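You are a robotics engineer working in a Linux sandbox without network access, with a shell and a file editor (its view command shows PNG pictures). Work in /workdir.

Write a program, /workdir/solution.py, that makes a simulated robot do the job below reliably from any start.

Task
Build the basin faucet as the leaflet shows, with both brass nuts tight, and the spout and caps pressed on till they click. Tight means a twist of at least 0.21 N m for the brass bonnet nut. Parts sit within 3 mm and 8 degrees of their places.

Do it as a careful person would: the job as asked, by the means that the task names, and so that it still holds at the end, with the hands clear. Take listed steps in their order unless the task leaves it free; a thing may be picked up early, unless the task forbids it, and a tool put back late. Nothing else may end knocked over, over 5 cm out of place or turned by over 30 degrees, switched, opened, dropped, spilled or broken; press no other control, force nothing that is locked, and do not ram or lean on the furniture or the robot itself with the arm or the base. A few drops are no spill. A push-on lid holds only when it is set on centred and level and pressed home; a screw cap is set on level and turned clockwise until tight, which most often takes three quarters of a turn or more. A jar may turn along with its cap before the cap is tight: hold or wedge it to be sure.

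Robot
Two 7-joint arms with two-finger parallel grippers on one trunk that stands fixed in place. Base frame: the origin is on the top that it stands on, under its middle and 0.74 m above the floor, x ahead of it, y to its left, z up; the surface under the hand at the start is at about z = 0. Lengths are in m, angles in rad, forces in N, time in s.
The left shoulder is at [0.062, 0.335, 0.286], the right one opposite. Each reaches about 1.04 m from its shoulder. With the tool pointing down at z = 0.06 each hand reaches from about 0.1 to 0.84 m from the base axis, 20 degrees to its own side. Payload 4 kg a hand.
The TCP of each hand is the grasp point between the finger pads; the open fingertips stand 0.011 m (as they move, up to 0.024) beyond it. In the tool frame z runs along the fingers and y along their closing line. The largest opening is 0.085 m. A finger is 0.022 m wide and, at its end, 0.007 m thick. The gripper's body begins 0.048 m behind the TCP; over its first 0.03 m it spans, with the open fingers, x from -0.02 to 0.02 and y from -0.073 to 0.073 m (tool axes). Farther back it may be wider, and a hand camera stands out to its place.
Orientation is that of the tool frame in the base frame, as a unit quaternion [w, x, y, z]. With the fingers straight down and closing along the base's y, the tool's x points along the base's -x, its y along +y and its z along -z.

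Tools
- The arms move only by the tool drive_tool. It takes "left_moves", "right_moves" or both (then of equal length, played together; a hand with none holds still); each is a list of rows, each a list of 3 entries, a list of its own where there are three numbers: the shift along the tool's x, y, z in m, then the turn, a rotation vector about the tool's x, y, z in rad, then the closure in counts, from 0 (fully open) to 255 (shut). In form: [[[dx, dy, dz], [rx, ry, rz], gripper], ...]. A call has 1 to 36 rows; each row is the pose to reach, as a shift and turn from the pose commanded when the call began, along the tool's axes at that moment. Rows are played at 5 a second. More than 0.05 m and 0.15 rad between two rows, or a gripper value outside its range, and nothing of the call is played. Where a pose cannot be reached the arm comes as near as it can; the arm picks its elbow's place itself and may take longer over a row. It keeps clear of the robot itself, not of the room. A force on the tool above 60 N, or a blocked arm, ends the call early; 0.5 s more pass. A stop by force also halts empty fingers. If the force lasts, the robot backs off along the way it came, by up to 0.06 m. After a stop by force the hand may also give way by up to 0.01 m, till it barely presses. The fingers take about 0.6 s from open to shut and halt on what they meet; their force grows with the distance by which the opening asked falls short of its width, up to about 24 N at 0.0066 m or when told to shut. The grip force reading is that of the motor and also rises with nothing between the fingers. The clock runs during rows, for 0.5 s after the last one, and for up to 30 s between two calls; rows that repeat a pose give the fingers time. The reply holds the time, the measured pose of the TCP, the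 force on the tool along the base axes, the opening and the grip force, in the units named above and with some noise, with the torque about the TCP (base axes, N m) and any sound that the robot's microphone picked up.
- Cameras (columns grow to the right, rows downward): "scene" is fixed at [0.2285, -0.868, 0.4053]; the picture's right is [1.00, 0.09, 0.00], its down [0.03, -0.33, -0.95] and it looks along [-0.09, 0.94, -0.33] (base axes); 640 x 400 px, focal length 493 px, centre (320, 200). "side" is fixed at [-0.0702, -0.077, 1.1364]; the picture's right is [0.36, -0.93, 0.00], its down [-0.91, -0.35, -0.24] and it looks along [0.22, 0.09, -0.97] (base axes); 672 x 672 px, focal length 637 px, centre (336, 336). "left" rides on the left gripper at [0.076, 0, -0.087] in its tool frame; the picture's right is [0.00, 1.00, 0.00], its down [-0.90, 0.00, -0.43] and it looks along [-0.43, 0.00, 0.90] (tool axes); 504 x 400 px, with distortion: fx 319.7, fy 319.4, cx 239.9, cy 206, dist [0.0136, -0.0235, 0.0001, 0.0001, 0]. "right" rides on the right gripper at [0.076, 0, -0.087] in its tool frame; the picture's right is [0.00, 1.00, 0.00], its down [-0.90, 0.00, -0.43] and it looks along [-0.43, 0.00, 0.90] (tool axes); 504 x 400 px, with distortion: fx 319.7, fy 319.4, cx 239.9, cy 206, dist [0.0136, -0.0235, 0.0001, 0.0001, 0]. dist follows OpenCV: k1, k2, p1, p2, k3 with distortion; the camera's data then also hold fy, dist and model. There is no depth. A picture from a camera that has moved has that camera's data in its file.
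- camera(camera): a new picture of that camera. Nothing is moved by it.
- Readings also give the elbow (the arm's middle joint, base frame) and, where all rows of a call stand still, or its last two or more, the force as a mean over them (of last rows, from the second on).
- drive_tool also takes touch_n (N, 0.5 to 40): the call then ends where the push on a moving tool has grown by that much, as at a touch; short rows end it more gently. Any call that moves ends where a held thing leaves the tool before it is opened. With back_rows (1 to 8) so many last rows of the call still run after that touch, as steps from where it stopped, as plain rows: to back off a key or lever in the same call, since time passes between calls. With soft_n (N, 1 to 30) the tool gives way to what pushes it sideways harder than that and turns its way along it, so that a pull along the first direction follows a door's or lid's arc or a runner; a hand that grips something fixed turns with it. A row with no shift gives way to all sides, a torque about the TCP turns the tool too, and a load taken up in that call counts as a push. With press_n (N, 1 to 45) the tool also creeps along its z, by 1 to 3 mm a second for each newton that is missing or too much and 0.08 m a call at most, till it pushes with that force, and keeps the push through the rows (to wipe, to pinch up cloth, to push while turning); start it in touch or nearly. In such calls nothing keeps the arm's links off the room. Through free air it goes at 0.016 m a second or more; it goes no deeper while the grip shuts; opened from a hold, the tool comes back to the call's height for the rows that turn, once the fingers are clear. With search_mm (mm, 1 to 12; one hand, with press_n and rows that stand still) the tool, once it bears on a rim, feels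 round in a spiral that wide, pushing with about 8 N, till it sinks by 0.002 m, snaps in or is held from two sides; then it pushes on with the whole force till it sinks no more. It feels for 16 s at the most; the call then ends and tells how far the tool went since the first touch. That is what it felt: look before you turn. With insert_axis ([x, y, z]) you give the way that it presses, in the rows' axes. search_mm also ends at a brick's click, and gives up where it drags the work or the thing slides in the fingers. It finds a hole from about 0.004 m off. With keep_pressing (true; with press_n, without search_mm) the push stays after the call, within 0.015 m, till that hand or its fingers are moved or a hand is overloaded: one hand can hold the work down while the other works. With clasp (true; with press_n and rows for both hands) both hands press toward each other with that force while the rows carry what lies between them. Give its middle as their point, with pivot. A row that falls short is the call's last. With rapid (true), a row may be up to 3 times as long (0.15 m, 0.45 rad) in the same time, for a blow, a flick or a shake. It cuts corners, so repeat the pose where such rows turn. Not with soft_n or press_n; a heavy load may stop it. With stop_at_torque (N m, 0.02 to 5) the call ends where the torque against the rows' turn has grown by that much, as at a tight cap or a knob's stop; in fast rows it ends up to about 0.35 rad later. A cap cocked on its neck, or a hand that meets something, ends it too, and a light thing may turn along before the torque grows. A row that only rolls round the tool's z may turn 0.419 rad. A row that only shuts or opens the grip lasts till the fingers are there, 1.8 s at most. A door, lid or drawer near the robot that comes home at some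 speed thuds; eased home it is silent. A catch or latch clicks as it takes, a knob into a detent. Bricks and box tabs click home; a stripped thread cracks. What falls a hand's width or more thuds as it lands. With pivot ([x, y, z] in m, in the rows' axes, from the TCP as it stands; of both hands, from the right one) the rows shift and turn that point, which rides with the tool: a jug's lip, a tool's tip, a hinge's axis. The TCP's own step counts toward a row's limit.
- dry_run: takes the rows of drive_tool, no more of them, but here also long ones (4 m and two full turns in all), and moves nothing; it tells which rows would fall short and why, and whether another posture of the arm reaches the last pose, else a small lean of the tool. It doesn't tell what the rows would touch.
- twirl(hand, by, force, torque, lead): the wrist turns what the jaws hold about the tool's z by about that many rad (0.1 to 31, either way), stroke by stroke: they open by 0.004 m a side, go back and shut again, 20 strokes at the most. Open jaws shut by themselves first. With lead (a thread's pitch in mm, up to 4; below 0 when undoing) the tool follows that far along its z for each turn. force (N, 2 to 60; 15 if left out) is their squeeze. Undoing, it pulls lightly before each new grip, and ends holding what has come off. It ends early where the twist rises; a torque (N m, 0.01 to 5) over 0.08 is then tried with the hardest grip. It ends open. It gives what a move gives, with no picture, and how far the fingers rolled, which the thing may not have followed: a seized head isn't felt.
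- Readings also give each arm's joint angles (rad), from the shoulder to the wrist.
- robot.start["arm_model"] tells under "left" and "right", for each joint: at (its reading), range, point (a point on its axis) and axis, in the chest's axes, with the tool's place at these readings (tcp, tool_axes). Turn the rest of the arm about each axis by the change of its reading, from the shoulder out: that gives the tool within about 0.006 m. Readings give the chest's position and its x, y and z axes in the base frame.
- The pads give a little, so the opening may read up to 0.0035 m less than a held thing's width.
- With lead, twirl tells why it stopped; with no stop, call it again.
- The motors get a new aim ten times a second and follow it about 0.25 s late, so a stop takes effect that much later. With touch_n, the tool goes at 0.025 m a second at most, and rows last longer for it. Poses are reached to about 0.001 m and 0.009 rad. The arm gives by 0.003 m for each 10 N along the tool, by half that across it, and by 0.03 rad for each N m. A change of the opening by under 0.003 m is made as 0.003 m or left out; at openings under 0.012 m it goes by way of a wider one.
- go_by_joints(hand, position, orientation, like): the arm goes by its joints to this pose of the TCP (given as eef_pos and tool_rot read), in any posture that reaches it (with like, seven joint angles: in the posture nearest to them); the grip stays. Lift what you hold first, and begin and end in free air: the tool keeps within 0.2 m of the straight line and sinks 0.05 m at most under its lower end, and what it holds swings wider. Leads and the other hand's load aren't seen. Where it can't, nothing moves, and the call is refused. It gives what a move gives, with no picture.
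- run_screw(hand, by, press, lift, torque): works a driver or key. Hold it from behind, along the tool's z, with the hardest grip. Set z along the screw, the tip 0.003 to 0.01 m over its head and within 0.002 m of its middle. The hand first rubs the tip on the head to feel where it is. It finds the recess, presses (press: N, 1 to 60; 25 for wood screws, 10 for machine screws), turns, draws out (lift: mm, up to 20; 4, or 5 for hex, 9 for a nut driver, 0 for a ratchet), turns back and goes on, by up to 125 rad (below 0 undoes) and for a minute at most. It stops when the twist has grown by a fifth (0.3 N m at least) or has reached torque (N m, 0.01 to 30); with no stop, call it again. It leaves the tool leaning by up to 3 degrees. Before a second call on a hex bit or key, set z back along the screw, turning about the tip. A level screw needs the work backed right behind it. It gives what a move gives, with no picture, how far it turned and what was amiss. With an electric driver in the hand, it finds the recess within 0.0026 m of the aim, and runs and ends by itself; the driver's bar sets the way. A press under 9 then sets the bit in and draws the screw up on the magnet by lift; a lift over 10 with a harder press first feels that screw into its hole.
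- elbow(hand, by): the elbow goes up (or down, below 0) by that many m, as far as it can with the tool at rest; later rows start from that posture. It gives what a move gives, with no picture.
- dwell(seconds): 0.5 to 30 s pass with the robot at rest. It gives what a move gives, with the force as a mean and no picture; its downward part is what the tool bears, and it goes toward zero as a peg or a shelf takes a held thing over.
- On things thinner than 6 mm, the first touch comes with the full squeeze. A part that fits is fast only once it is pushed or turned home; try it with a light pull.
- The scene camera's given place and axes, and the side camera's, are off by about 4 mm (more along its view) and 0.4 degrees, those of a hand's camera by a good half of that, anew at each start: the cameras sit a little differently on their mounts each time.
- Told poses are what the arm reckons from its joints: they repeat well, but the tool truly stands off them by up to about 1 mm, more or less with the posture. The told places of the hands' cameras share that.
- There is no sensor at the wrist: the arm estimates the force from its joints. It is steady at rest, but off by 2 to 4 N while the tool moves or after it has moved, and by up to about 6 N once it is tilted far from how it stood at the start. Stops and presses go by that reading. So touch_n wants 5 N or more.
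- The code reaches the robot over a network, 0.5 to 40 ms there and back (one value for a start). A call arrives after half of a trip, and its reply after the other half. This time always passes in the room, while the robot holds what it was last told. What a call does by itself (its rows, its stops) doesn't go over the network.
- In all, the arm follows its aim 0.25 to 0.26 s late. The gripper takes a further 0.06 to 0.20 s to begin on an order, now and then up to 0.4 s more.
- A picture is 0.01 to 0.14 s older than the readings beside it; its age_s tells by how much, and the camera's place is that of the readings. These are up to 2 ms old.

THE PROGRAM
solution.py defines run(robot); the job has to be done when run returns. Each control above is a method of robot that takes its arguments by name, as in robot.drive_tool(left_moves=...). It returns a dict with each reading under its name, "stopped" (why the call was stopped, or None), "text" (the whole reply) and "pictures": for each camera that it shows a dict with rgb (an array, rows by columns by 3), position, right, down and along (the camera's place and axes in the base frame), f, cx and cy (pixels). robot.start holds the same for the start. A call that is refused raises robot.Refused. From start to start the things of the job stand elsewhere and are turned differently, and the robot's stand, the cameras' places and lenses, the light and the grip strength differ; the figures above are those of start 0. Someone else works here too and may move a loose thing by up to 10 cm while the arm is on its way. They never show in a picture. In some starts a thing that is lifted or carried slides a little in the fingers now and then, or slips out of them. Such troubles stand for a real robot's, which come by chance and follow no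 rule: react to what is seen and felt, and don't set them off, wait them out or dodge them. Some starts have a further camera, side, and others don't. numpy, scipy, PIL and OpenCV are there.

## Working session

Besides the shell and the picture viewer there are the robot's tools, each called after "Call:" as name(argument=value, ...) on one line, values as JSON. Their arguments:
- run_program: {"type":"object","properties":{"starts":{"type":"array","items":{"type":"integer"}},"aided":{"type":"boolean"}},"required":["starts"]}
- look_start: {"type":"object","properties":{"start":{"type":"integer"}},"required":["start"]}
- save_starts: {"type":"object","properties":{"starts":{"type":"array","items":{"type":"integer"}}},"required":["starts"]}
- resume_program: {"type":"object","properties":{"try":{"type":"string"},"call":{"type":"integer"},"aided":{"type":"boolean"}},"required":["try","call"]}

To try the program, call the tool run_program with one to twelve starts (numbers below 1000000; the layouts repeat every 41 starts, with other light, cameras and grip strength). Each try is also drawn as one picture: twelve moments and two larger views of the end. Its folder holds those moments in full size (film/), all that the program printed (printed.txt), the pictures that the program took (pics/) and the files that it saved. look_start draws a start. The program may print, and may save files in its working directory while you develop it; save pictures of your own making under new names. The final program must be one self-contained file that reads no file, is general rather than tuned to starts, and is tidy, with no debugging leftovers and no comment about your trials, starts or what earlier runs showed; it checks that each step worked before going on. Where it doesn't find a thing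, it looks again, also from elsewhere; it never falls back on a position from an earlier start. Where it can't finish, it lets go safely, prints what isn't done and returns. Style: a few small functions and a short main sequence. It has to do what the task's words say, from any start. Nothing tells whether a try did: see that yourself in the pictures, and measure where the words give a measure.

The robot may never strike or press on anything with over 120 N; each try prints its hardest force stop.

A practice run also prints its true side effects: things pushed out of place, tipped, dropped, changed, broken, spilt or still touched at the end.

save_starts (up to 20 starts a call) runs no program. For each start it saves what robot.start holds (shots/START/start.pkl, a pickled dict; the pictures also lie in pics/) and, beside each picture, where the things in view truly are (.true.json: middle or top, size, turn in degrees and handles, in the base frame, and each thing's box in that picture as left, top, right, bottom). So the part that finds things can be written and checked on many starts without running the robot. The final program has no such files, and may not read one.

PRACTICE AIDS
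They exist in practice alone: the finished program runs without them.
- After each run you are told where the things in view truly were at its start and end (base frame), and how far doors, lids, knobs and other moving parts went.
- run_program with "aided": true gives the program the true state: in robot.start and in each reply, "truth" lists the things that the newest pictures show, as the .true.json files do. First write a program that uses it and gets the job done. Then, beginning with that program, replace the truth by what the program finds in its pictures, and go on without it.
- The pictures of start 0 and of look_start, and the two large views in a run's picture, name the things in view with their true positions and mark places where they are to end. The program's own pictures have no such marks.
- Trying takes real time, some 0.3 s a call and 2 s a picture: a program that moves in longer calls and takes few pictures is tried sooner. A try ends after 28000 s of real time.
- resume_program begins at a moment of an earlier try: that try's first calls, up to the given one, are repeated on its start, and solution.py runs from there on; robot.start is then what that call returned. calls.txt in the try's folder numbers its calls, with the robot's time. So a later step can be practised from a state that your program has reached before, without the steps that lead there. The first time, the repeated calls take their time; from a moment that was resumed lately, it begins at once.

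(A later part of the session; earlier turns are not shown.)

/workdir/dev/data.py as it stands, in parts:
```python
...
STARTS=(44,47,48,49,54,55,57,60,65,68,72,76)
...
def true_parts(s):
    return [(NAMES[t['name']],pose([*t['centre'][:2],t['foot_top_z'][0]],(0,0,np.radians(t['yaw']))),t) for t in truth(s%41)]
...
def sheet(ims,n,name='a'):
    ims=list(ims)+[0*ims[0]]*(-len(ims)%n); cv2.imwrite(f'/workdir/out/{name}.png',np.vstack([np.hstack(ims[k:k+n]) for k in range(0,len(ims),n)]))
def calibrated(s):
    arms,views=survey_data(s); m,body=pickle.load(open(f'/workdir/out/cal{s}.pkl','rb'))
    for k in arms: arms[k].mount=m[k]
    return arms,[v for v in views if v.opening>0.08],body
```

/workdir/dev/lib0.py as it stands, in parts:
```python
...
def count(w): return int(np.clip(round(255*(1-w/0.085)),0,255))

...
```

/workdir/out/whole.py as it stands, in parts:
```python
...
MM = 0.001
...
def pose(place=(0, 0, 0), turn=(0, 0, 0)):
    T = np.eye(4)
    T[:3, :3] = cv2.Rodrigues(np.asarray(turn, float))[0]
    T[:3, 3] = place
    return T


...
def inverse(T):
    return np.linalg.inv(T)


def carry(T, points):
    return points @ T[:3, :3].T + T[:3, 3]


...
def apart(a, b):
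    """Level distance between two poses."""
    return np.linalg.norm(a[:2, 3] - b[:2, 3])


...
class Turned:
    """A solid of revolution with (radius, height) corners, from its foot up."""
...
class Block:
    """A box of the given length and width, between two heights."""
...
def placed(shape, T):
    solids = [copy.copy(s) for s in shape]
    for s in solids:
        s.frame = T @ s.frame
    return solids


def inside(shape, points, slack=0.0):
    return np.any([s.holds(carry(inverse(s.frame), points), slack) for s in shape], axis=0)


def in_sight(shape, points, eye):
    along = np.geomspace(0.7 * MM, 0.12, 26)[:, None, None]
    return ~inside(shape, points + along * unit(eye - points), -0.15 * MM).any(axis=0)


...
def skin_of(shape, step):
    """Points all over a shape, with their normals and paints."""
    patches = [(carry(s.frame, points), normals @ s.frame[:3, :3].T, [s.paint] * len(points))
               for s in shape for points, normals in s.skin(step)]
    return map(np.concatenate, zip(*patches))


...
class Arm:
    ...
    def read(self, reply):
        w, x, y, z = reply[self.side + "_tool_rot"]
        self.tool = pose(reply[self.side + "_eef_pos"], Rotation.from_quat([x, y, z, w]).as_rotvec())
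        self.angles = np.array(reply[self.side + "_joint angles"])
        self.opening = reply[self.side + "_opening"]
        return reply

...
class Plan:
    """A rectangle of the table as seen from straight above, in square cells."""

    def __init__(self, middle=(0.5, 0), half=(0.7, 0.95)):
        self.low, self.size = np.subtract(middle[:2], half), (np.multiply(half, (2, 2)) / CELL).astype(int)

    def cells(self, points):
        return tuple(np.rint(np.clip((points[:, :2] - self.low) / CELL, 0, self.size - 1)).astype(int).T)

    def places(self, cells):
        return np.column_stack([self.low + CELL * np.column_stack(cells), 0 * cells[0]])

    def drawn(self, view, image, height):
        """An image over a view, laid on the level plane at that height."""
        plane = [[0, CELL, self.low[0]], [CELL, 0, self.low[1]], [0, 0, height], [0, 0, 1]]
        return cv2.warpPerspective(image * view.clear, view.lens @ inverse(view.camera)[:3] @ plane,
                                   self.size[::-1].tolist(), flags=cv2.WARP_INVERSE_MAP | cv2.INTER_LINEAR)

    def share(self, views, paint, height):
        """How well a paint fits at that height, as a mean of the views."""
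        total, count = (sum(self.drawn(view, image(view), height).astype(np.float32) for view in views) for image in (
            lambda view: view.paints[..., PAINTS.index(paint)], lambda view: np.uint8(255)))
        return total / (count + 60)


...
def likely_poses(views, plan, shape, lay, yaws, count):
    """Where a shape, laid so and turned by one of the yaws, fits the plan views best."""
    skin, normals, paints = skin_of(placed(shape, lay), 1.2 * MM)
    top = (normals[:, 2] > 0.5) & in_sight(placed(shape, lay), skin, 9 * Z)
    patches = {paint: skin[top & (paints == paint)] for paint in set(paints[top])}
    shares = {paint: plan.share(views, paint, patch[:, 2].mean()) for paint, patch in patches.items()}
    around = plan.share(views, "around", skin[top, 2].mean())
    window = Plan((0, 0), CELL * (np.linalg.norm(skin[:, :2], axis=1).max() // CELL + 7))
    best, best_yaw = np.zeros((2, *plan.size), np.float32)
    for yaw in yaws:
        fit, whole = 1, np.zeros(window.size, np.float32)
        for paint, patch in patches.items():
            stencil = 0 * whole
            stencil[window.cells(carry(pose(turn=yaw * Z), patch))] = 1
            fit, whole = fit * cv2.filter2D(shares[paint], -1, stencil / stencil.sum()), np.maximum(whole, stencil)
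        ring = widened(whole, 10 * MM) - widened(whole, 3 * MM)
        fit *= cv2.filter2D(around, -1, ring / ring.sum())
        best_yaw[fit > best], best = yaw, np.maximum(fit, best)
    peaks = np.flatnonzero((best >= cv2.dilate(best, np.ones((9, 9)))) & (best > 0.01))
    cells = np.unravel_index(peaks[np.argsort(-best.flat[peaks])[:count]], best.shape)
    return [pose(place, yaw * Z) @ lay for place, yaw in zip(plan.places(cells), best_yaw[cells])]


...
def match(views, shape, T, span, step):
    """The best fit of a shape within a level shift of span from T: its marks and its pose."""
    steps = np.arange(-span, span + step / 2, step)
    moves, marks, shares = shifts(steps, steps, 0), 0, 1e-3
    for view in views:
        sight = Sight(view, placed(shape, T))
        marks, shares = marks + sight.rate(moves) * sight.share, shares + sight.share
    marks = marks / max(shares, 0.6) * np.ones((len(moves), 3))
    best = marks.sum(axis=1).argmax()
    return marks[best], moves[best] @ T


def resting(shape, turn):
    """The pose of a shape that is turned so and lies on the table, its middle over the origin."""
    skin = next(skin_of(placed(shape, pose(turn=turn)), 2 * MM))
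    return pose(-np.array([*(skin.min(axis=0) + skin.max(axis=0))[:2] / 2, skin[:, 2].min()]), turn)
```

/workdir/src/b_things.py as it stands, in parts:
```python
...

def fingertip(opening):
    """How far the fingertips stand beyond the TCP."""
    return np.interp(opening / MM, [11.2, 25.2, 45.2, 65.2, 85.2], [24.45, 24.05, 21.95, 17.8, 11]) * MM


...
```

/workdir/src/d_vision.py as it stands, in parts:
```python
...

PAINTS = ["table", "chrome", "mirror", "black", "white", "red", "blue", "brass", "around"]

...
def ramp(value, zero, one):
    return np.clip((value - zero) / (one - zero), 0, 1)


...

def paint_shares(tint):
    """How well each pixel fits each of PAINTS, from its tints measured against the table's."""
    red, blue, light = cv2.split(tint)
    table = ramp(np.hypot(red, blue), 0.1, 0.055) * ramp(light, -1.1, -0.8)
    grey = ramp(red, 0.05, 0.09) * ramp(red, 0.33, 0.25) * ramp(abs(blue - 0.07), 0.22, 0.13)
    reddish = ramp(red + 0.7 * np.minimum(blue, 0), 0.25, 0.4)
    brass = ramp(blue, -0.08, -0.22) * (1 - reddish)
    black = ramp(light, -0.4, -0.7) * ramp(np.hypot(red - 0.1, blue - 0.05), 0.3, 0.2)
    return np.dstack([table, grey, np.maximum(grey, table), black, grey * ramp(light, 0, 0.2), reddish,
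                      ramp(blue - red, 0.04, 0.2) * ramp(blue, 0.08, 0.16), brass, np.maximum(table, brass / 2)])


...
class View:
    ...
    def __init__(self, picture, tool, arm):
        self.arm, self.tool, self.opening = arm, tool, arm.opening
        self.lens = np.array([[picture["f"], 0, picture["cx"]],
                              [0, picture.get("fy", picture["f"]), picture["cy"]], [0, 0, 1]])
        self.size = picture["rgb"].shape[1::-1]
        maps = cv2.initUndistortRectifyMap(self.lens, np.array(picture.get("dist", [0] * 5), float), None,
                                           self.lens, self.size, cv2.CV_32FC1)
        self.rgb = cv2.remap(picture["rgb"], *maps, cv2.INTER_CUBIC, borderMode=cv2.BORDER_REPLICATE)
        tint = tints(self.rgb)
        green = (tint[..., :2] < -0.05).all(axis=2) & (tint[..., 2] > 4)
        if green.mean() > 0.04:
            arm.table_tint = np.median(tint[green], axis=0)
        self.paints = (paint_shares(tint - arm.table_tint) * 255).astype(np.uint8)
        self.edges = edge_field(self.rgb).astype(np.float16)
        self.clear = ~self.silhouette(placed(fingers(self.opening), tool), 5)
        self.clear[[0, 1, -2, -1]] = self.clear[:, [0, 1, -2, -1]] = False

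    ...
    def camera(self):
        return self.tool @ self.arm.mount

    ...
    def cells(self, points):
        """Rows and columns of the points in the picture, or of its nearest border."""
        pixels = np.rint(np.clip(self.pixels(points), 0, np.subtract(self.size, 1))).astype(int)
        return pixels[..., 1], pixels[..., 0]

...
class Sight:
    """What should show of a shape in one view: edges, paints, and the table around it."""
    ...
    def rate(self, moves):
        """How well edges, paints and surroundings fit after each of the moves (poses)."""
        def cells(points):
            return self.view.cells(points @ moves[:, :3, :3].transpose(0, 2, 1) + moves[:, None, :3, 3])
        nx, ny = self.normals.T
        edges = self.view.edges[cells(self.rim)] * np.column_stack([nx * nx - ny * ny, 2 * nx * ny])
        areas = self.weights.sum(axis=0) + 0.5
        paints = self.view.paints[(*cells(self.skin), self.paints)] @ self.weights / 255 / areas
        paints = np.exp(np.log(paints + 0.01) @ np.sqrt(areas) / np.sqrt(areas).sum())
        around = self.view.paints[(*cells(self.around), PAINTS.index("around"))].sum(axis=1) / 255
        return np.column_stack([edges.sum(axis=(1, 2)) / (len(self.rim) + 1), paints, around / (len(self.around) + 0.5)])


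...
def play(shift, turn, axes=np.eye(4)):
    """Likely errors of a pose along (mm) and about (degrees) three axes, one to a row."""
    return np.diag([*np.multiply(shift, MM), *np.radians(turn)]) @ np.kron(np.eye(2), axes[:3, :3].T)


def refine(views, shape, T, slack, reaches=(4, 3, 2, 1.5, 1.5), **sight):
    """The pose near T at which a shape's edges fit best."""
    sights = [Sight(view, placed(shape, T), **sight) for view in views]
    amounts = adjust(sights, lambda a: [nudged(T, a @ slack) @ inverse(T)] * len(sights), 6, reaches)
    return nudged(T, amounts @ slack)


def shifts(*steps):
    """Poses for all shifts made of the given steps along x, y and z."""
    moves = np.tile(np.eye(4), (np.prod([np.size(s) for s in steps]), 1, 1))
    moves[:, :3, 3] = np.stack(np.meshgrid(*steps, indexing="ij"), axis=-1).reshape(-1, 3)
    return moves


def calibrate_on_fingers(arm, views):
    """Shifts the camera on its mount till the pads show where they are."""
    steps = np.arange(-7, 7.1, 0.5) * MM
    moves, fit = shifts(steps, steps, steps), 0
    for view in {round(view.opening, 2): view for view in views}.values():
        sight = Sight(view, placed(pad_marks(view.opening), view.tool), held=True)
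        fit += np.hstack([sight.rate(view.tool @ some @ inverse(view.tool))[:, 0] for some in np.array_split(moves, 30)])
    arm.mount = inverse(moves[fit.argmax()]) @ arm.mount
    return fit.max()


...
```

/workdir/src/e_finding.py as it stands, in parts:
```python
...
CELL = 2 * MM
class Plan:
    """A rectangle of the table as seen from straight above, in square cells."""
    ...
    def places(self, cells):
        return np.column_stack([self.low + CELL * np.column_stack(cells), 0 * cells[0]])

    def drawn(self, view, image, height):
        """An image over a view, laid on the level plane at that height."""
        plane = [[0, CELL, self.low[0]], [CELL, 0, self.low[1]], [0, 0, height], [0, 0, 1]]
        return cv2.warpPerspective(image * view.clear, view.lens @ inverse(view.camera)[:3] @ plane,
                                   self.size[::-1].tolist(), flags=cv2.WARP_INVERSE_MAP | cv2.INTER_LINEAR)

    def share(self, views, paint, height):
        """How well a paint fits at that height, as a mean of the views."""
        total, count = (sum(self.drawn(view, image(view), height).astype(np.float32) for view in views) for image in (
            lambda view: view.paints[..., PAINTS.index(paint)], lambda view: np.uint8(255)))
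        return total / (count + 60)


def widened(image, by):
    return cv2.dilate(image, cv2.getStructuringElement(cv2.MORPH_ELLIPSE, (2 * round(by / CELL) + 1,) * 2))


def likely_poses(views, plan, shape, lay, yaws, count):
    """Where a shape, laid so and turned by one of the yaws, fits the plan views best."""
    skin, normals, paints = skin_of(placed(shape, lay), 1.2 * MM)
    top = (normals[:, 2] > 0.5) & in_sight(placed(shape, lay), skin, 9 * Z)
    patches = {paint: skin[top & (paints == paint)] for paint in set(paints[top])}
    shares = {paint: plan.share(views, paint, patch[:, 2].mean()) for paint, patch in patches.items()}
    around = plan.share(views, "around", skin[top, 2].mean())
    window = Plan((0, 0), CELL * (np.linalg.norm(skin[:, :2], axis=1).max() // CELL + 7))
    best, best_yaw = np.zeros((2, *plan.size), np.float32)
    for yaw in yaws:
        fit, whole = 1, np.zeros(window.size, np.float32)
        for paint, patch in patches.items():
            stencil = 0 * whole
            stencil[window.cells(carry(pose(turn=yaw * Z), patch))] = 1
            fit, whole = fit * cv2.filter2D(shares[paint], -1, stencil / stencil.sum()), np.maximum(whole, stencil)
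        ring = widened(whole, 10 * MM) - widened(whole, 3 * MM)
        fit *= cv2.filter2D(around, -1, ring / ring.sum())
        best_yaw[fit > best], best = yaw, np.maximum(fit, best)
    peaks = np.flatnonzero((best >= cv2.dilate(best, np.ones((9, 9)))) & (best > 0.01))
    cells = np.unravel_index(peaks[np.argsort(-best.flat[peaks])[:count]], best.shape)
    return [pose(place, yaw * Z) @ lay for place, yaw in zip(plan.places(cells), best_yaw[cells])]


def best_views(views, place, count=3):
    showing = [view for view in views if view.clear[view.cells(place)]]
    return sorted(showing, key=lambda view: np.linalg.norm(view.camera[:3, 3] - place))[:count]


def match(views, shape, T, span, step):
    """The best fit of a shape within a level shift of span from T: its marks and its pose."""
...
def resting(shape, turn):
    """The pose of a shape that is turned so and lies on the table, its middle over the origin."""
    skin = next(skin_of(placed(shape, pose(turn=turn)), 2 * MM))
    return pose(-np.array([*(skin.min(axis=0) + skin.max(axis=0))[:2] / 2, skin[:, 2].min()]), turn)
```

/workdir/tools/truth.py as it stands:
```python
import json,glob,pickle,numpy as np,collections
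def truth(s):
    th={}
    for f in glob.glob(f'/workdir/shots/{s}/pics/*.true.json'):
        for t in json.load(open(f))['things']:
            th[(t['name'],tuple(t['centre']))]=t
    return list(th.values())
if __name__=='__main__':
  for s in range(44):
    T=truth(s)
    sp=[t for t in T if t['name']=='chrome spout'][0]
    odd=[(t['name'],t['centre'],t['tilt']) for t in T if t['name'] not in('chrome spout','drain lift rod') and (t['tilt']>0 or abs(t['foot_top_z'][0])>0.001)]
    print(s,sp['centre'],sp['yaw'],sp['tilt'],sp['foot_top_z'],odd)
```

View /workdir/out/a.png

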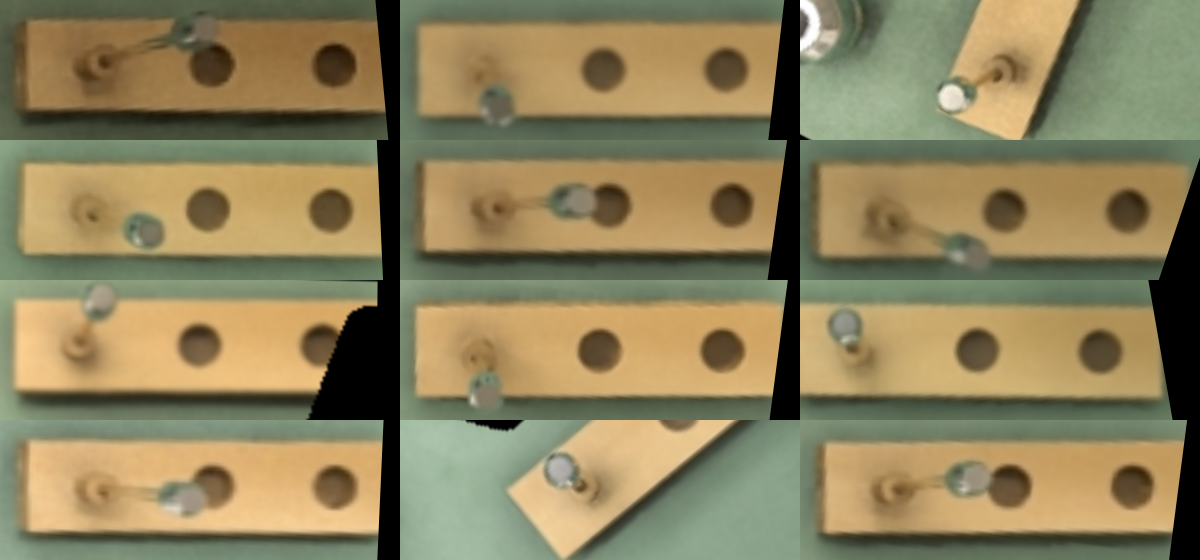

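```bash
cd /workdir && python - <<'E'
s=open('src/b_things.py').read()
head='''

# ---------------------------------------------------------------- the things (in mm)

HOT, COLD, POST, TUBE = (0, -80), (0, 80), (0, 0), (-38.5, 0)  # on the body, whose x points to the front
DOTS = [Turned(paint, [(7, 30), (7, 30.3)], 0, (-37, y, 0)) for paint, (_, y) in (("red", HOT), ("blue", COLD))]
BODY = [Block("black", 106.4, 259.5, 0, 17.5, (-8.4, 0)), Block("chrome", 80.2, 222.3, 17.5, 30, (-8.8, 0)),
        Turned("brass", [(8.35, 30), (8.35, 67.3), (7.5, 69)]),
        Turned("chrome", [(5.5, 30), (5.5, 52.7)], 3.65, (*TUBE, 0)),
        *(Turned("brass", [(12.45, 30), (12.45, 56)], 10.7, (*valve, 0)) for valve in (HOT, COLD)), *DOTS]
RACK = [Block("wood", 180, 45, -5, 5, (60, 0)), Turned("wood", [(7, 5), (7, 25)]),
        *(Turned("wood", [(10.5, 5), (10.5, 5.3)], 0, (x, 0, 0)) for x in (60, 120))]
SIDEWAYS = [(0, np.pi / 2, 0), (0, -np.pi / 2, 0), (np.pi / 2, 0, 0), (-np.pi / 2, 0, 0)]
ROUND, SQUARE, DIAGONAL = range(0, 360, 15), range(0, 360, 90), range(45, 360, 90)


@dataclass(eq=False)
class Kind:
    """A kind of part: how it looks, how it is held, and how it goes onto the body."""
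    name: str
    shape: list
    width: float  # between the pads
    tips: float  # height of the fingertips over its foot
    entry: float  # height of its foot where it begins to go in,
    release: float  # where it is let go,
    home: float  # and where it ends
    slant: float = 24  # most degrees between its axis and the fingers as it goes in
    spins: range = ROUND  # degrees about its axis at which the pads hold it
    squeeze: float = 0  # opening asked to hold it


def cartridge(paint):
    shape = [Turned(paint, [(9.6, 0), (9.6, 18)]), Turned("brass", [(12.3, 18), (12.3, 21.5)]),
             Turned(paint, [(7.8, 21.5), (7.8, 32)]), Block("brass", 7.9, 7.9, 32, 54),
             Turned("brass", [(2.9, 54), (2.9, 62)])]
    return Kind(paint + " cartridge", shape, 7.9, 36, 56, 38, 38, slant=8, spins=SQUARE)


def cap(paint):
    shape = [Turned("chrome", [(10.45, 0), (10.45, 9.8)]), Turned(paint, [(10.45, 9.8), (8.6, 13)])]
    return Kind(paint + " cap", shape, 20.9, 3, 100, 92, 92)


SEAT = Kind("seat", [Turned("black", [(9.5, 0), (9.5, 8)], 3.7)], 19, 4.5, 56, 53, 30, slant=8, squeeze=17.2)
CARTRIDGES, CAPS = [cartridge("red"), cartridge("blue")], [cap("red"), cap("blue")]
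NUT = Kind("nut", [Turned("brass", [(16.45, 0), (16.45, 16.4), (15, 18)], 8.4)], 32.9, 5, 100, 50, 46)
COVER = Kind("cover", [Turned("chrome", [(22.8, 0), (22.8, 9.1), (20.9, 12.3), (20.9, 33.3), (13.85, 42)], 8.75)],
             41.8, 14, 100, 30, 30)
BUSHING = Kind("bushing", [Turned("white", [(13, 0), (13, 10)], 9)], 26, 3, 69, 30, 30)
COLLAR = Kind("collar", [Turned("chrome", [(22, 0), (22, 9), (16.1, 14)], 9.1)], 44, 3, 69, 30, 30)
SPOUT = Kind("spout", [Turned("chrome", [(15, 0), (14.1, 80), (10.6, 83.7)]),
                       Turned("chrome", [(8.45, 13), (8.45, 100)], 0, (0, 0, 72.6), (0, 1.6, 0)),
                       Turned("chrome", [(11.3, 48.7), (11.3, 59.7)], 0, (103.1, 0, 0))],
             29.4, 22, 69, 48, 44, slant=56)
HANDLE = Kind("handle", [Turned("chrome", [(9.9, 0), (9.9, 20)], 5),
                         *(Turned(paint, corners, 0, (0, 0, 12), turn) for turn in SIDEWAYS for paint, corners in (
                             ("chrome", [(3.1, 9.9), (3.1, 20)]),
                             ("white", [(3.6, 20), (5.2, 22), (5.2, 27.5), (3.6, 29.5)])))],
              30.5, 3, 100, 72, 72, slant=16, spins=DIAGONAL)
ROD = Kind("rod", [Turned("chrome", [(2.45, 0), (2.45, 96.4)]),
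                   Turned("chrome", [(4, 96.4), (7.05, 99.6), (7.05, 110.7), (4.85, 113)])],
           14.1, 97, 52.7, 30, 30, slant=16)
STEPS = [*((kind, valve) for kinds in ([SEAT] * 2, CARTRIDGES, [NUT] * 2, [COVER] * 2)
           for kind, valve in zip(kinds, (HOT, COLD))),
         (BUSHING, POST), (COLLAR, POST), (SPOUT, POST), (HANDLE, HOT), (HANDLE, COLD),
         *zip(CAPS, (HOT, COLD)), (ROD, TUBE)]


@dataclass(eq=False)
class Part:
    kind: Kind
    pose: np.ndarray
    mark: float = 0  # how well it fits the pictures

    @property
    def solids(self):
        return placed(self.kind.shape, self.pose)


FULL_OPENING = 0.0852
HAND = [Block("", 42, 90, -80, -48), Turned("", [(46, -290), (46, -80)]), Block("", 40, 40, -107, -67, (76, 0)),
        Block("", 50, 100, -165, -115, (55, 0)), Block("", 25, 40, -105, -70, (-58, 0))]
'''
i=s.index('\n\ndef fingertip')
open('src/b_things.py','w').write(head+s[i:])

s=open('src/d_vision.py').read()
s=s.replace('"brass", "around"]','"brass", "wood"]')
s=s.replace("def paint_shares(tint):","def paint_shares(tint, glare):")
s=s.replace("""    return np.dstack([table, grey, np.maximum(grey, table), black, grey * ramp(light, 0, 0.2), reddish,
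                      ramp(blue - red, 0.04, 0.2) * ramp(blue, 0.08, 0.16), brass, np.maximum(table, brass / 2)])""",
"""    return np.dstack([table, grey, np.maximum(grey, table), black, grey * ramp(light, 0, 0.2), reddish,
                      ramp(blue - red, 0.04, 0.2) * ramp(blue, 0.08, 0.16), np.maximum(brass, 0.8 * glare),
                      ramp(red, 0.24, 0.32) * ramp(blue, 0.02, -0.05)])""")
s=s.replace("paint_shares(tint - arm.table_tint)","paint_shares(tint - arm.table_tint, ramp(self.rgb[..., 1], 225, 245))")
s=s.replace('PAINTS.index("around")','PAINTS.index("table")')
s=s.replace("""    steps = np.arange(-7, 7.1, 0.5) * MM
    moves, fit = shifts(steps, steps, steps), 0""","""    across = np.arange(-7.8, 7.9, 0.6) * MM
    moves, fit = shifts(across, across, np.arange(-11, 11.1) * MM), 0""")
open('src/d_vision.py','w').write(s)

s=open('src/e_finding.py').read()
s=s.replace('plan.share(views, "around"','plan.share(views, "table"')
s+='''

def lays_of(kind, fallen):
    """How a kind of part may rest, as shape, pose and yaws: as it is laid out, or else fallen."""
    around = np.radians(ROUND)
    sides = [(kind.shape, resting(kind.shape, turn), around) for turn in SIDEWAYS[2:3 + (kind is SPOUT)]]
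    if kind is SPOUT or (fallen and kind is ROD):
        return sides
    if kind is ROD:
        return [(kind.shape + RACK, pose(5 * MM * Z), np.radians(range(0, 360, 8)))]
    yaws = around[:1 if kind.spins is ROUND else 6]
    return sides if fallen else [(kind.shape, np.eye(4), yaws)]


def sighted(views, kind, shape, T, span=8 * MM):
    """The part that a shape near T turns out to be in the views, with its mark."""
    views = best_views(views, T[:3, 3])
    T = match(views, shape, T, span, 2 * MM)[1]
    lying = T[2, 2] < 0.95
    for reaches in [(5, 4, 3)] * 3 * lying + [(3, 2, 1.5)]:
        T = refine(views, shape, T, play((3, 3, 3 * lying), (6 * lying, 6 * lying, 8)), reaches)
    edges, paints, around = match(views, shape, T, 0, 1)[0]
    return Part(kind, T, (edges + 0.3) * paints * around)


def overlap(a, b):
    """The share of a part that lies within the room of some solids."""
    return inside(b, next(skin_of(a.solids, 4 * MM)), 2 * MM).mean()


def find_parts(views, plan, kinds, known, fallen=False):
    """The parts of these kinds that fit the views best and don't stand where known solids do."""
    sightings = [sighted(views, kind, shape, T) for kind in dict.fromkeys(kinds)
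                 for shape, lay, yaws in lays_of(kind, fallen)
                 for T in likely_poses(views, plan, shape, lay, yaws, 2 + 2 * kinds.count(kind))]
    found, kinds = [], list(kinds)
    for part in sorted(sightings, key=lambda part: -part.mark):
        others = [known, *(other.solids for other in found)]
        if part.kind in kinds and part.mark > 0.15 and all(overlap(part, solids) < 0.3 for solids in others):
            kinds.remove(part.kind)
            found.append(part)
    return found


def find_body(views, plan):
    """The body's pose, from its size, its edges and its red and blue dots, or None."""
    blobs = cv2.erode(np.uint8(plan.share(views, "table", 0.01) < 0.5), np.ones((29, 29)))
    _, labels, stats, _ = cv2.connectedComponentsWithStats(blobs)
    found = [(0.9, None)]
    for label in np.flatnonzero(abs(stats[:, cv2.CC_STAT_AREA] - 5000) < 4000):
        middle, sides, degrees = cv2.minAreaRect(plan.places(np.nonzero(labels == label))[:, :2].astype(np.float32))
        near = best_views(views, np.array([*middle, 0]))
        for yaw in np.radians(degrees + 90 * (sides[0] > sides[1]) + np.array([0, 180])):
            tries = [pose((*middle, 0), (yaw + more) * Z) @ pose(8 * MM * X) for more in np.linspace(-0.1, 0.1, 5)]
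            T = max((match(near, BODY, T, 24 * MM, 3 * MM) for T in tries), key=lambda fit: fit[0].sum())[1]
            T = refine(near, BODY, T, play((5, 5, 0), (0, 0, 3)), (6, 5, 4, 3))
            found.append((match(near, BODY, T, 4 * MM, 2 * MM)[0][0] + match(near, DOTS, T, 4 * MM, 2 * MM)[0][1], T))
    return max(found, key=lambda fit: fit[0])[1]


def carve(views, plan, back):
    """How high things may stand on each cell: up to where a view sees the table behind it.

    The leaflet leans the way of back, and what lies beyond the table's edge counts as wall.
    """
    def covered(height):
        return np.max([plan.drawn(view, view.paints[..., 0], height) for view in views], axis=0) < 150

    ground = np.uint8(covered(3 * MM))
    leaflet = widened(np.uint8(cv2.blur(plan.share(views, "chrome", 0.05), (41, 41)) > 0.5), 0.05)
    heights, standing = np.zeros(plan.size, np.float32), ground
    for height in np.arange(0.012, 0.3, 0.012):
        heights[standing > 0] = height
        foot = np.roll(ground, np.rint(back[:2] * height / 1.45 / CELL).astype(int), axis=(0, 1))
        standing = standing & covered(height) & (foot | ~leaflet)
    _, labels, stats, _ = cv2.connectedComponentsWithStats(cv2.erode(1 - ground, np.ones((5, 5))))
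    outline = cv2.convexHull(cv2.findNonZero(np.uint8(labels == 1 + stats[1:, cv2.CC_STAT_AREA].argmax())))
    heights[widened(cv2.fillConvexPoly(0 * ground, outline, 1), 0.02) == 0] = 2
    heights[:plan.cells(np.zeros((1, 3)))[0][0]] = 0.1
    return heights
'''
open('src/e_finding.py','w').write(s)
E
sed -i "s/^NAMES=/KINDS={k.name:k for k,_ in STEPS}\nNAMES=/" dev/data.py
cd dev && cat > p5.py <<'E'
from data import *
ims=[]
for s in STARTS:
    arms,views,body=calibrated(s); plan=Plan(); TP=true_parts(s); t=time.time()
    b=find_body(views,plan); t0=time.time()
    F=find_parts(views,plan,[k for k,_ in STEPS],placed(BODY,body)); t1=time.time(); out=[]
    for p in F:
        P=carry(p.pose,np.array([.052,0,.042])*(p.kind is SPOUT))
        d,n,tt=min((np.linalg.norm(np.array(t_['centre'][:2])-P[:2]),n,t_['tilt']) for n,_,t_ in TP)
        if n!=p.kind.name or d>.012 or p.mark<.3 or p.kind is SPOUT: out.append(f'{p.kind.name}:{n if n!=p.kind.name else ""} {d*1e3:.0f}mm m{p.mark:.2f}'+(f' tilt {np.degrees(np.arccos(p.pose[2,2])):.0f}/{tt}' if p.kind is SPOUT else ''))
    H=carve(views,plan,-body[:3,0]); t2=time.time()
    print(s,round(apart(b,body)*1e3,1),len(F),np.round([t0-t,t1-t0,t2-t1],1),out)
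    pickle.dump((F,H),open(f'../out/found{s}.pkl','wb'))
    im=cv2.applyColorMap(np.uint8(np.clip(H/.3,0,1)**.6*255),cv2.COLORMAP_JET)
    for p in F:
        c=plan.cells(p.pose[None,:3,3]); cv2.circle(im,(int(c[1][0]),int(c[0][0])),3,(255,255,255),-1)
    ims.append(cv2.resize(im[::-1,::-1],None,fx=.6,fy=.6,interpolation=cv2.INTER_AREA))
sheet(ims,3)
E
time python p5.py
```

```text
Traceback (most recent call last):
  File "/workdir/dev/p5.py", line 6, in <module>
    F=find_parts(views,plan,[k for k,_ in STEPS],placed(BODY,body)); t1=time.time(); out=[]
  File "/workdir/out/whole.py", line 704, in find_parts
    sightings = [sighted(views, kind, shape, T) for kind in dict.fromkeys(kinds)
                 ~~~~~~~^^^^^^^^^^^^^^^^^^^^^^^
  File "/workdir/out/whole.py", line 691, in sighted
    for reaches in [(5, 4, 3)] * 3 * lying + [(3, 2, 1.5)]:
                   ~~~~~~~~~~~~~~~~^~~~~~~
TypeError: can't multiply sequence by non-int of type 'numpy.bool'

real	0m4.351s
user	0m4.241s
sys	0m0.374s
```

View /workdir/out/a.png

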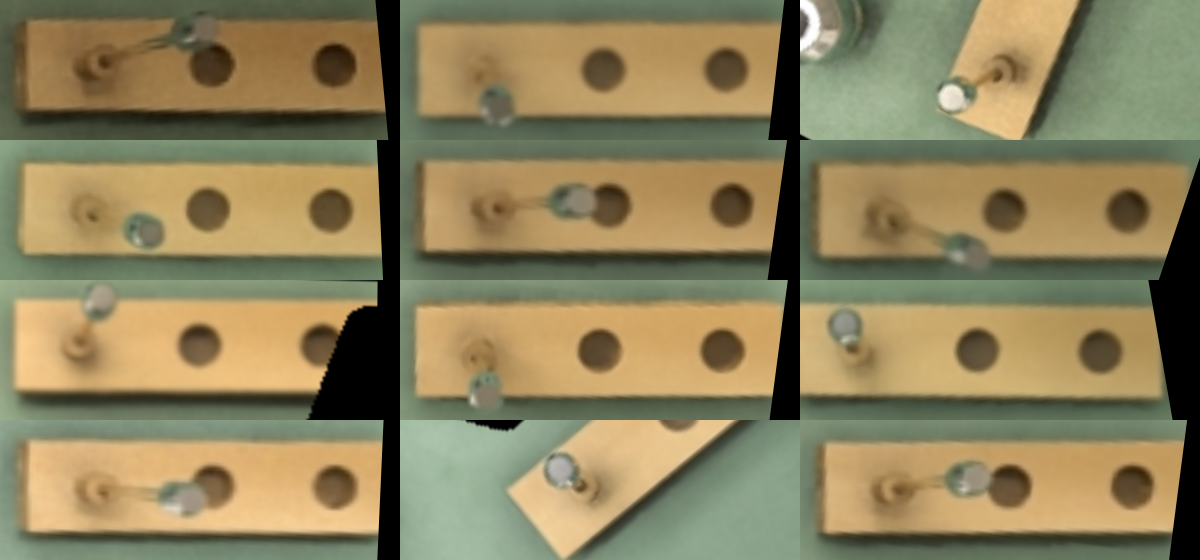

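```bash
cd /workdir && sed -i 's/lying = T\[2, 2\] < 0.95/lying = int(T[2, 2] < 0.95)/' src/e_finding.py && cd dev && time python p5.py
```

```text
44 0.2 16 [ 1.9 20.9  1.2] ['spout: 6mm m0.39 tilt 90/90', 'nut:seat 88mm m0.26']
47 0.1 16 [ 1.8 19.   1.1] ['blue cartridge:blue cap 9mm m0.31', 'spout: 11mm m0.28 tilt 85/65']
48 0.1 16 [ 1.9 26.3  1.2] ['blue cartridge:blue cap 4mm m0.33', 'spout: 4mm m0.32 tilt 91/90', 'nut:spout 86mm m0.28']
49 0.2 15 [ 2.4 20.4  1.4] ['spout: 3mm m0.41 tilt 83/79', 'nut:blue cap 74mm m0.27']
54 0.2 16 [ 2.2 21.3  1.1] ['nut:red cartridge 6mm m0.49', 'blue cartridge:blue cap 3mm m0.36', 'spout: 11mm m0.35 tilt 92/90']
55 0.4 16 [ 2.1 26.8  1.4] ['spout: 3mm m0.40 tilt 93/90', 'blue cartridge:blue cap 1mm m0.39', 'nut:blue cap 91mm m0.27']
57 0.2 16 [ 2.7 21.6  1.1] ['blue cartridge:blue cap 3mm m0.39', 'spout: 1mm m0.38 tilt 81/97', 'nut:rod 63mm m0.27', 'nut:rod 101mm m0.25']
60 0.3 16 [ 1.9 21.2  1.2] ['blue cartridge:blue cap 1mm m0.42', 'spout: 1mm m0.27 tilt 92/103']
65 0.2 16 [ 1.8 25.3  1. ] ['spout: 1mm m0.33 tilt 100/99']Traceback (most recent call last):
  File "/workdir/dev/p5.py", line 12, in <module>
    print(s,round(apart(b,body)*1e3,1),len(F),np.round([t0-t,t1-t0,t2-t1],1),out)
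                  ~~~~~^^^^^^^^
  File "/workdir/out/whole.py", line 76, in apart
    return np.linalg.norm(a[:2, 3] - b[:2, 3])
                          ~^^^^^^^
TypeError: 'NoneType' object is not subscriptable

real	4m27.149s
user	4m53.579s
sys	0m3.803s
```

View /workdir/out/a.png

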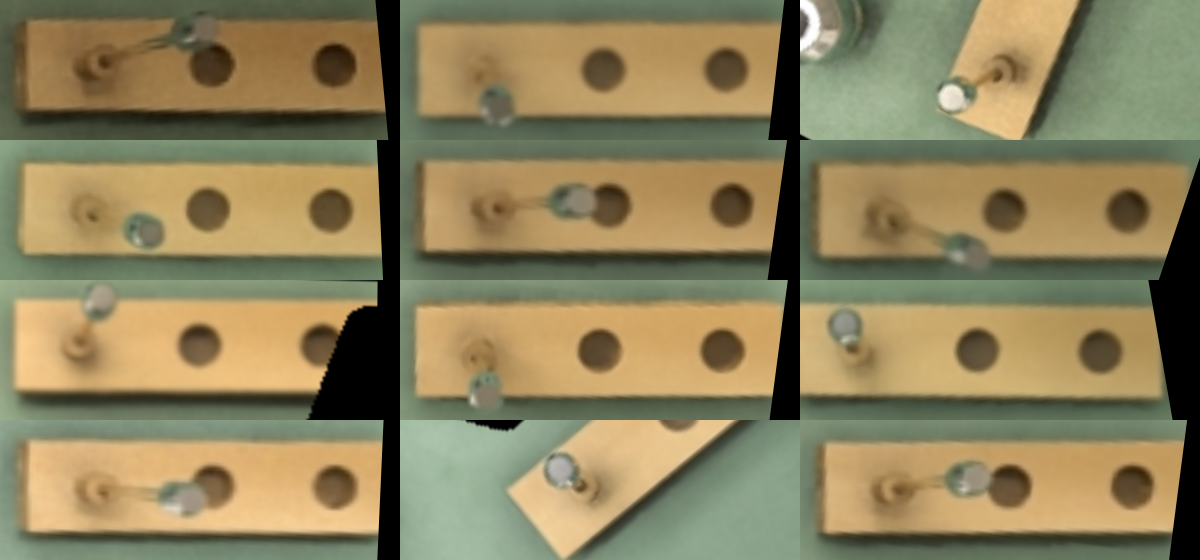

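```bash
cd /workdir && cat > src/e_finding.py <<'E'


# ---------------------------------------------------------------- finding things on the table

class Plan:
    """A rectangle of the table as seen from straight above, in square cells."""

    def __init__(self, low, high, cell):
        self.low, self.cell = np.array(low[:2]), cell
        self.size = np.rint((high[:2] - self.low) / cell).astype(int)

    def cells(self, points):
        return tuple(np.rint(np.clip((points[:, :2] - self.low) / self.cell, 0, self.size - 1)).astype(int).T)

    def places(self, cells):
        return np.column_stack([self.low + self.cell * np.column_stack(cells), 0 * cells[0]])

    def widened(self, image, by):
        return cv2.dilate(image, cv2.getStructuringElement(cv2.MORPH_ELLIPSE, (2 * round(by / self.cell) + 1,) * 2))

    def drawn(self, view, image, height):
        """An image over a view, laid on the level plane at that height."""
        plane = [[0, self.cell, self.low[0]], [self.cell, 0, self.low[1]], [0, 0, height], [0, 0, 1]]
        return cv2.warpPerspective(image * view.clear, view.lens @ inverse(view.camera)[:3] @ plane,
                                   self.size[::-1].tolist(), flags=cv2.WARP_INVERSE_MAP | cv2.INTER_LINEAR)

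    def share(self, views, paint, height):
        """How well a paint fits at that height, as a mean of the views."""
        total = sum(self.drawn(view, view.paints[..., PAINTS.index(paint)], height) / 255 for view in views)
        return np.float32(total / (0.25 + sum(self.drawn(view, np.uint8(1), height) for view in views)))


ROOM = Plan((-0.2, -0.95), (1.2, 0.95), 2 * MM)


def likely_poses(views, plan, shape, lay, yaws, count):
    """Where a shape, laid so and turned by one of the yaws, fits the plan views best."""
    skin, normals, paints = skin_of(placed(shape, lay), 1.5 * MM)
    top = (normals[:, 2] > 0.5) & in_sight(placed(shape, lay), skin, 9 * Z)
    patches = {paint: skin[top & (paints == paint)] for paint in set(paints[top])}
    shares = {paint: plan.share(views, paint, patch[:, 2].mean()) for paint, patch in patches.items()}
    table = plan.share(views, "table", skin[top, 2].mean())
    half = np.full(2, plan.cell * (np.linalg.norm(skin[:, :2], axis=1).max() // plan.cell + 6))
    window, (best, best_yaw) = Plan(-half, half, plan.cell), np.zeros((2, *plan.size), np.float32)
    for yaw in yaws:
        fit, whole = 1, np.zeros(window.size, np.float32)
        for paint, patch in patches.items():
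            stencil = 0 * whole
            stencil[window.cells(carry(pose(turn=yaw * Z), patch))] = 1
            fit, whole = fit * cv2.filter2D(shares[paint], -1, stencil / stencil.sum()), np.maximum(whole, stencil)
        ring = plan.widened(whole, 12 * MM) - plan.widened(whole, 3 * MM)
        fit *= cv2.filter2D(table, -1, ring / ring.sum()) ** 2
        best_yaw[fit > best], best = yaw, np.maximum(fit, best)
    peaks = np.flatnonzero((best >= cv2.dilate(best, np.ones((7, 7)))) & (best > max(0.005, best.max() / 4)))
    cells = np.unravel_index(peaks[np.argsort(-best.flat[peaks])[:count]], best.shape)
    return [pose(place, yaw * Z) @ lay for place, yaw in zip(plan.places(cells), best_yaw[cells])]


def best_views(views, place, count=3):
    showing = [view for view in views if view.clear[view.cells(place)]]
    return sorted(showing, key=lambda view: np.linalg.norm(view.camera[:3, 3] - place))[:count]


def match(views, shape, T, span, step):
    """The best fit of a shape within a level shift of span from T: its marks and its pose."""
    steps = np.arange(-span, span + step / 2, step)
    moves, marks, shares = shifts(steps, steps, 0), 0, 1e-3
    for view in views:
        sight = Sight(view, placed(shape, T))
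        marks, shares = marks + sight.rate(moves) * sight.share, shares + sight.share
    marks = marks / max(shares, 0.6) * np.ones((len(moves), 3))
    best = marks.sum(axis=1).argmax()
    return marks[best], moves[best] @ T


def resting(shape, turn):
    """The pose of a shape that is turned so and lies on the table, its middle over the origin."""
    skin = next(skin_of(placed(shape, pose(turn=turn)), 2 * MM))
    return pose(-np.array([*(skin.min(axis=0) + skin.max(axis=0))[:2] / 2, skin[:, 2].min()]), turn)


def lays_of(kind, fallen):
    """How a kind of part may rest, as shape, pose and yaws: as it is laid out, or else fallen."""
    around = np.radians(ROUND)
    sides = [(kind.shape, resting(kind.shape, turn), around) for turn in SIDEWAYS[2:3 + (kind is SPOUT)]]
    if kind is SPOUT or (fallen and kind is ROD):
        return sides
    if kind is ROD:
        return [(kind.shape + RACK, pose(5 * MM * Z), np.radians(range(0, 360, 10)))]
    yaws = around[:6 if kind is HANDLE else 1]
    return sides if fallen else [(kind.shape, np.eye(4), yaws)]


def sighted(views, kind, shape, T, span=8 * MM):
    """The part that a shape near T turns out to be in the views, with its mark."""
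    views = best_views(views, T[:3, 3])
    T = match(views, shape, T, span, 2 * MM)[1]
    lying = int(T[2, 2] < 0.95)
    for reaches in [(5, 4, 3)] * 2 * lying + [(3, 2, 1.5)]:
        T = refine(views, shape, T, play((3, 3, 3 * lying), (6 * lying, 6 * lying, 8)), reaches)
    edges, paints, around = match(views, shape, T, 0, 1)[0]
    return Part(kind, T, (edges + 0.3) * paints * around ** 2)


def overlap(a, b):
    """The greater share that one of two shapes has within the other."""
    return max(inside(one, next(skin_of(other, 6 * MM)), 2 * MM).mean() for one, other in ((a, b), (b, a)))


def find_parts(views, plan, kinds, known, fallen=False):
    """The parts of these kinds that fit the views best and don't stand where known shapes do."""
    sightings = [sighted(views, kind, shape, T) for kind in dict.fromkeys(kinds)
                 for shape, lay, yaws in lays_of(kind, fallen)
                 for T in likely_poses(views, plan, shape, lay, yaws, 2 + kinds.count(kind))]
    found, kinds = [], list(kinds)
    for part in sorted(sightings, key=lambda part: -part.mark):
        others = [*known, *(other.solids for other in found if apart(other.pose, part.pose) < 0.15)]
        if part.kind in kinds and part.mark > 0.12 and all(overlap(part.solids, shape) < 0.4 for shape in others):
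            kinds.remove(part.kind)
            found.append(part)
    return found


def find_body(views):
    """The body's pose, from its size, its edges and its red and blue dots, or None."""
    blobs = cv2.erode(np.uint8(ROOM.share(views, "table", 0.01) < 0.5), np.ones((29, 29)))
    _, labels, stats, _ = cv2.connectedComponentsWithStats(blobs)
    found = [(0.9, None)]
    for label in np.flatnonzero(abs(stats[:, cv2.CC_STAT_AREA] - 5000) < 4000):
        middle, sides, degrees = cv2.minAreaRect(ROOM.places(np.nonzero(labels == label))[:, :2].astype(np.float32))
        near = best_views(views, np.array([*middle, 0]))
        for yaw in np.radians(degrees + 90 * (sides[0] > sides[1]) + np.array([0, 180])):
            tries = [pose((*middle, 0), (yaw + more) * Z) @ pose(8 * MM * X) for more in np.linspace(-0.1, 0.1, 5)]
            T = max((match(near, BODY, T, 24 * MM, 3 * MM) for T in tries), key=lambda fit: fit[0].sum())[1]
            T = refine(near, BODY, T, play((5, 5, 0), (0, 0, 3)), (6, 5, 4, 3))
            found.append((match(near, BODY, T, 4 * MM, 2 * MM)[0][0] + match(near, DOTS, T, 4 * MM, 2 * MM)[0][1], T))
    if DEBUG: print([round(f[0],2) for f in found], stats[:, cv2.CC_STAT_AREA])
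    return max(found, key=lambda fit: fit[0])[1]


def carve(views, back):
    """How high things may stand on each cell: up to where a view sees the table behind it.

    The leaflet leans the way of back, and what lies beyond the table's edge counts as wall.
    """
    def covered(height):
        return np.max([ROOM.drawn(view, view.paints[..., 0], height) for view in views], axis=0) < 150

    ground = np.uint8(covered(3 * MM))
    leaflet = ROOM.widened(np.uint8(cv2.blur(ROOM.share(views, "chrome", 0.05), (41, 41)) > 0.5), 0.05)
    heights, standing = np.zeros(ROOM.size, np.float32), ground
    for height in np.arange(0.012, 0.3, 0.012):
        heights[standing > 0] = height
        foot = np.roll(ground, np.rint(back[:2] * height / 1.45 / ROOM.cell).astype(int), axis=(0, 1))
        standing = standing & covered(height) & (foot | ~leaflet)
    _, labels, stats, _ = cv2.connectedComponentsWithStats(cv2.erode(1 - ground, np.ones((5, 5))))
    outline = cv2.convexHull(cv2.findNonZero(np.uint8(labels == 1 + stats[1:, cv2.CC_STAT_AREA].argmax())))
    heights[ROOM.widened(cv2.fillConvexPoly(0 * ground, outline, 1), 0.02) == 0] = 2
    heights[:ROOM.cells(np.zeros((1, 3)))[0][0]] = 0.1
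    return heights
E
sed -i 's/ramp(self.rgb\[..., 1\], 225, 245)/ramp(self.rgb[..., 0], 235, 250)/' src/d_vision.py
cd dev && cat > p5.py <<'E'
from data import *
ims=[]; whole.DEBUG=0
for s in (map(int,sys.argv[1:]) if sys.argv[1:] else STARTS):
    arms,views,body=calibrated(s); TP=true_parts(s); t=time.time()
    whole.DEBUG=s>65; b=find_body(views); H=carve(views,-body[:3,0]); t0=time.time()
    P=ROOM.places(np.nonzero(H==0)); plan=Plan(P.min(0),P.max(0),.003)
    F=find_parts(views,plan,[k for k,_ in STEPS],[placed(BODY,body)]); t1=time.time(); out=[]
    for p in F:
        P=carry(p.pose,np.array([.052,0,.042])*(p.kind is SPOUT))
        d,n,tt=min((np.linalg.norm(np.array(t_['centre'][:2])-P[:2]),n,t_['tilt']) for n,_,t_ in TP)
        if n!=p.kind.name or d>.012 or p.mark<.3 or p.kind is SPOUT: out.append(f'{p.kind.name}:{n if n!=p.kind.name else ""} {d*1e3:.0f}mm m{p.mark:.2f}'+(f' tilt {np.degrees(np.arccos(p.pose[2,2])):.0f}/{tt}' if p.kind is SPOUT else ''))
    print(s,b is not None and round(apart(b,body)*1e3,1),len(F),np.round([t0-t,t1-t0],1),out)
    pickle.dump((F,H),open(f'../out/found{s}.pkl','wb'))
    im=cv2.applyColorMap(np.uint8(np.clip(H/.3,0,1)**.6*255),cv2.COLORMAP_JET)
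    for p in F:
        c=ROOM.cells(p.pose[None,:3,3]); cv2.circle(im,(int(c[1][0]),int(c[0][0])),3,(255,255,255),-1)
    ims.append(cv2.resize(im[::-1,::-1],None,fx=.6,fy=.6,interpolation=cv2.INTER_AREA))
sheet(ims,3)
E
time python p5.py
```

```text
44 0.2 16 [2.6 6.2] ['spout: 5mm m0.31 tilt 91/90', 'nut:seat 84mm m0.26', 'rod: 4mm m0.25', 'nut:seat 58mm m0.24']
47 0.2 16 [3.7 5. ] ['nut: 77mm m0.26', 'spout: 10mm m0.21 tilt 89/65']
48 0.1 15 [3.1 5.9] ['nut:spout 90mm m0.26', 'nut:spout 102mm m0.26', 'spout: 36mm m0.25 tilt 85/90']
49 0.2 15 [3. 8.] ['spout: 3mm m0.35 tilt 83/79', 'nut:cover 57mm m0.27', 'nut:cover 67mm m0.26', 'rod: 2mm m0.21']
54 0.2 16 [3.6 8.4] ['spout: 10mm m0.32 tilt 91/90', 'nut:cover 49mm m0.27', 'nut:collar 51mm m0.26']
55 0.4 16 [3.8 8.5] ['spout: 2mm m0.34 tilt 90/90', 'nut:blue cap 89mm m0.27', 'nut:blue cap 81mm m0.26', 'blue cartridge: 21mm m0.16']
57 0.1 16 [4.7 9.4] ['spout: 2mm m0.34 tilt 82/97', 'nut:rod 77mm m0.26', 'nut:rod 67mm m0.26']
60 0.3 15 [3.8 6.1] ['nut:cover 60mm m0.25', 'nut:blue cap 69mm m0.24', 'spout: 3mm m0.19 tilt 92/103']
65 0.2 15 [2.5 5.6] ['nut:blue cap 72mm m0.27', 'nut:cover 73mm m0.26']
[0.9, np.float64(0.89), np.float64(0.28)] [272666 389358     17   2959]
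68 False 16 [3.3 8. ] ['spout: 2mm m0.40 tilt 88/90', 'nut:seat 38mm m0.28', 'nut:collar 56mm m0.27']
[0.9, np.float64(0.32), np.float64(1.52)] [274984 367810   2879  19327]
72 0.2 15 [2.7 5.7] ['nut:bushing 54mm m0.26', 'nut:seat 81mm m0.25']
[0.9, np.float64(0.91), np.float64(0.31)] [268344 393636     34     11      2      1      1      2   2969]
76 0.2 16 [2.9 8. ] ['nut:red cartridge 60mm m0.27', 'nut:red cartridge 70mm m0.26', 'spout: 8mm m0.24 tilt 91/80']
real	2m19.134s
user	2m32.788s
sys	0m4.263s
```

```bash
cd /workdir && sed -i 's/ramp(self.rgb\[..., 0\], 235, 250)/ramp(self.rgb[..., 0] \/ 255, 0.92, 0.98)/' src/d_vision.py && cd dev && time python p5.py
```

```text
44 0.2 16 [3.7 6.9] ['spout: 5mm m0.31 tilt 91/90', 'rod: 4mm m0.25']
47 0.2 16 [2.8 5.7] ['blue cartridge: 5mm m0.28', 'spout: 10mm m0.21 tilt 89/65']
48 0.1 16 [2.4 7.7] ['spout: 36mm m0.25 tilt 85/90', 'nut:red cartridge 5mm m0.24']
49 0.2 15 [3.8 6.3] ['spout: 3mm m0.35 tilt 83/79', 'rod: 2mm m0.21']
54 0.2 16 [3.1 8.2] ['spout: 10mm m0.32 tilt 91/90', 'blue cartridge: 2mm m0.29']
55 0.4 15 [2.8 5.9] ['spout: 2mm m0.34 tilt 90/90']
57 0.1 16 [3.9 8.2] ['spout: 2mm m0.34 tilt 82/97']
60 0.3 16 [3.3 6.7] ['spout: 3mm m0.19 tilt 92/103']
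65 0.2 15 [3.1 5.3] []
[0.9, np.float64(0.89), np.float64(0.28)] [272666 389358     17   2959]
68 False 16 [2.2 4.5] ['spout: 2mm m0.40 tilt 88/90']
[0.9, np.float64(0.32), np.float64(1.52)] [274984 367810   2879  19327]
72 0.2 15 [2.2 5. ] []
[0.9, np.float64(0.91), np.float64(0.31)] [268344 393636     34     11      2      1      1      2   2969]
76 0.2 16 [2.4 5.2] ['spout: 8mm m0.24 tilt 91/80']
real	2m4.297s
user	2m17.950s
sys	0m4.139s
```

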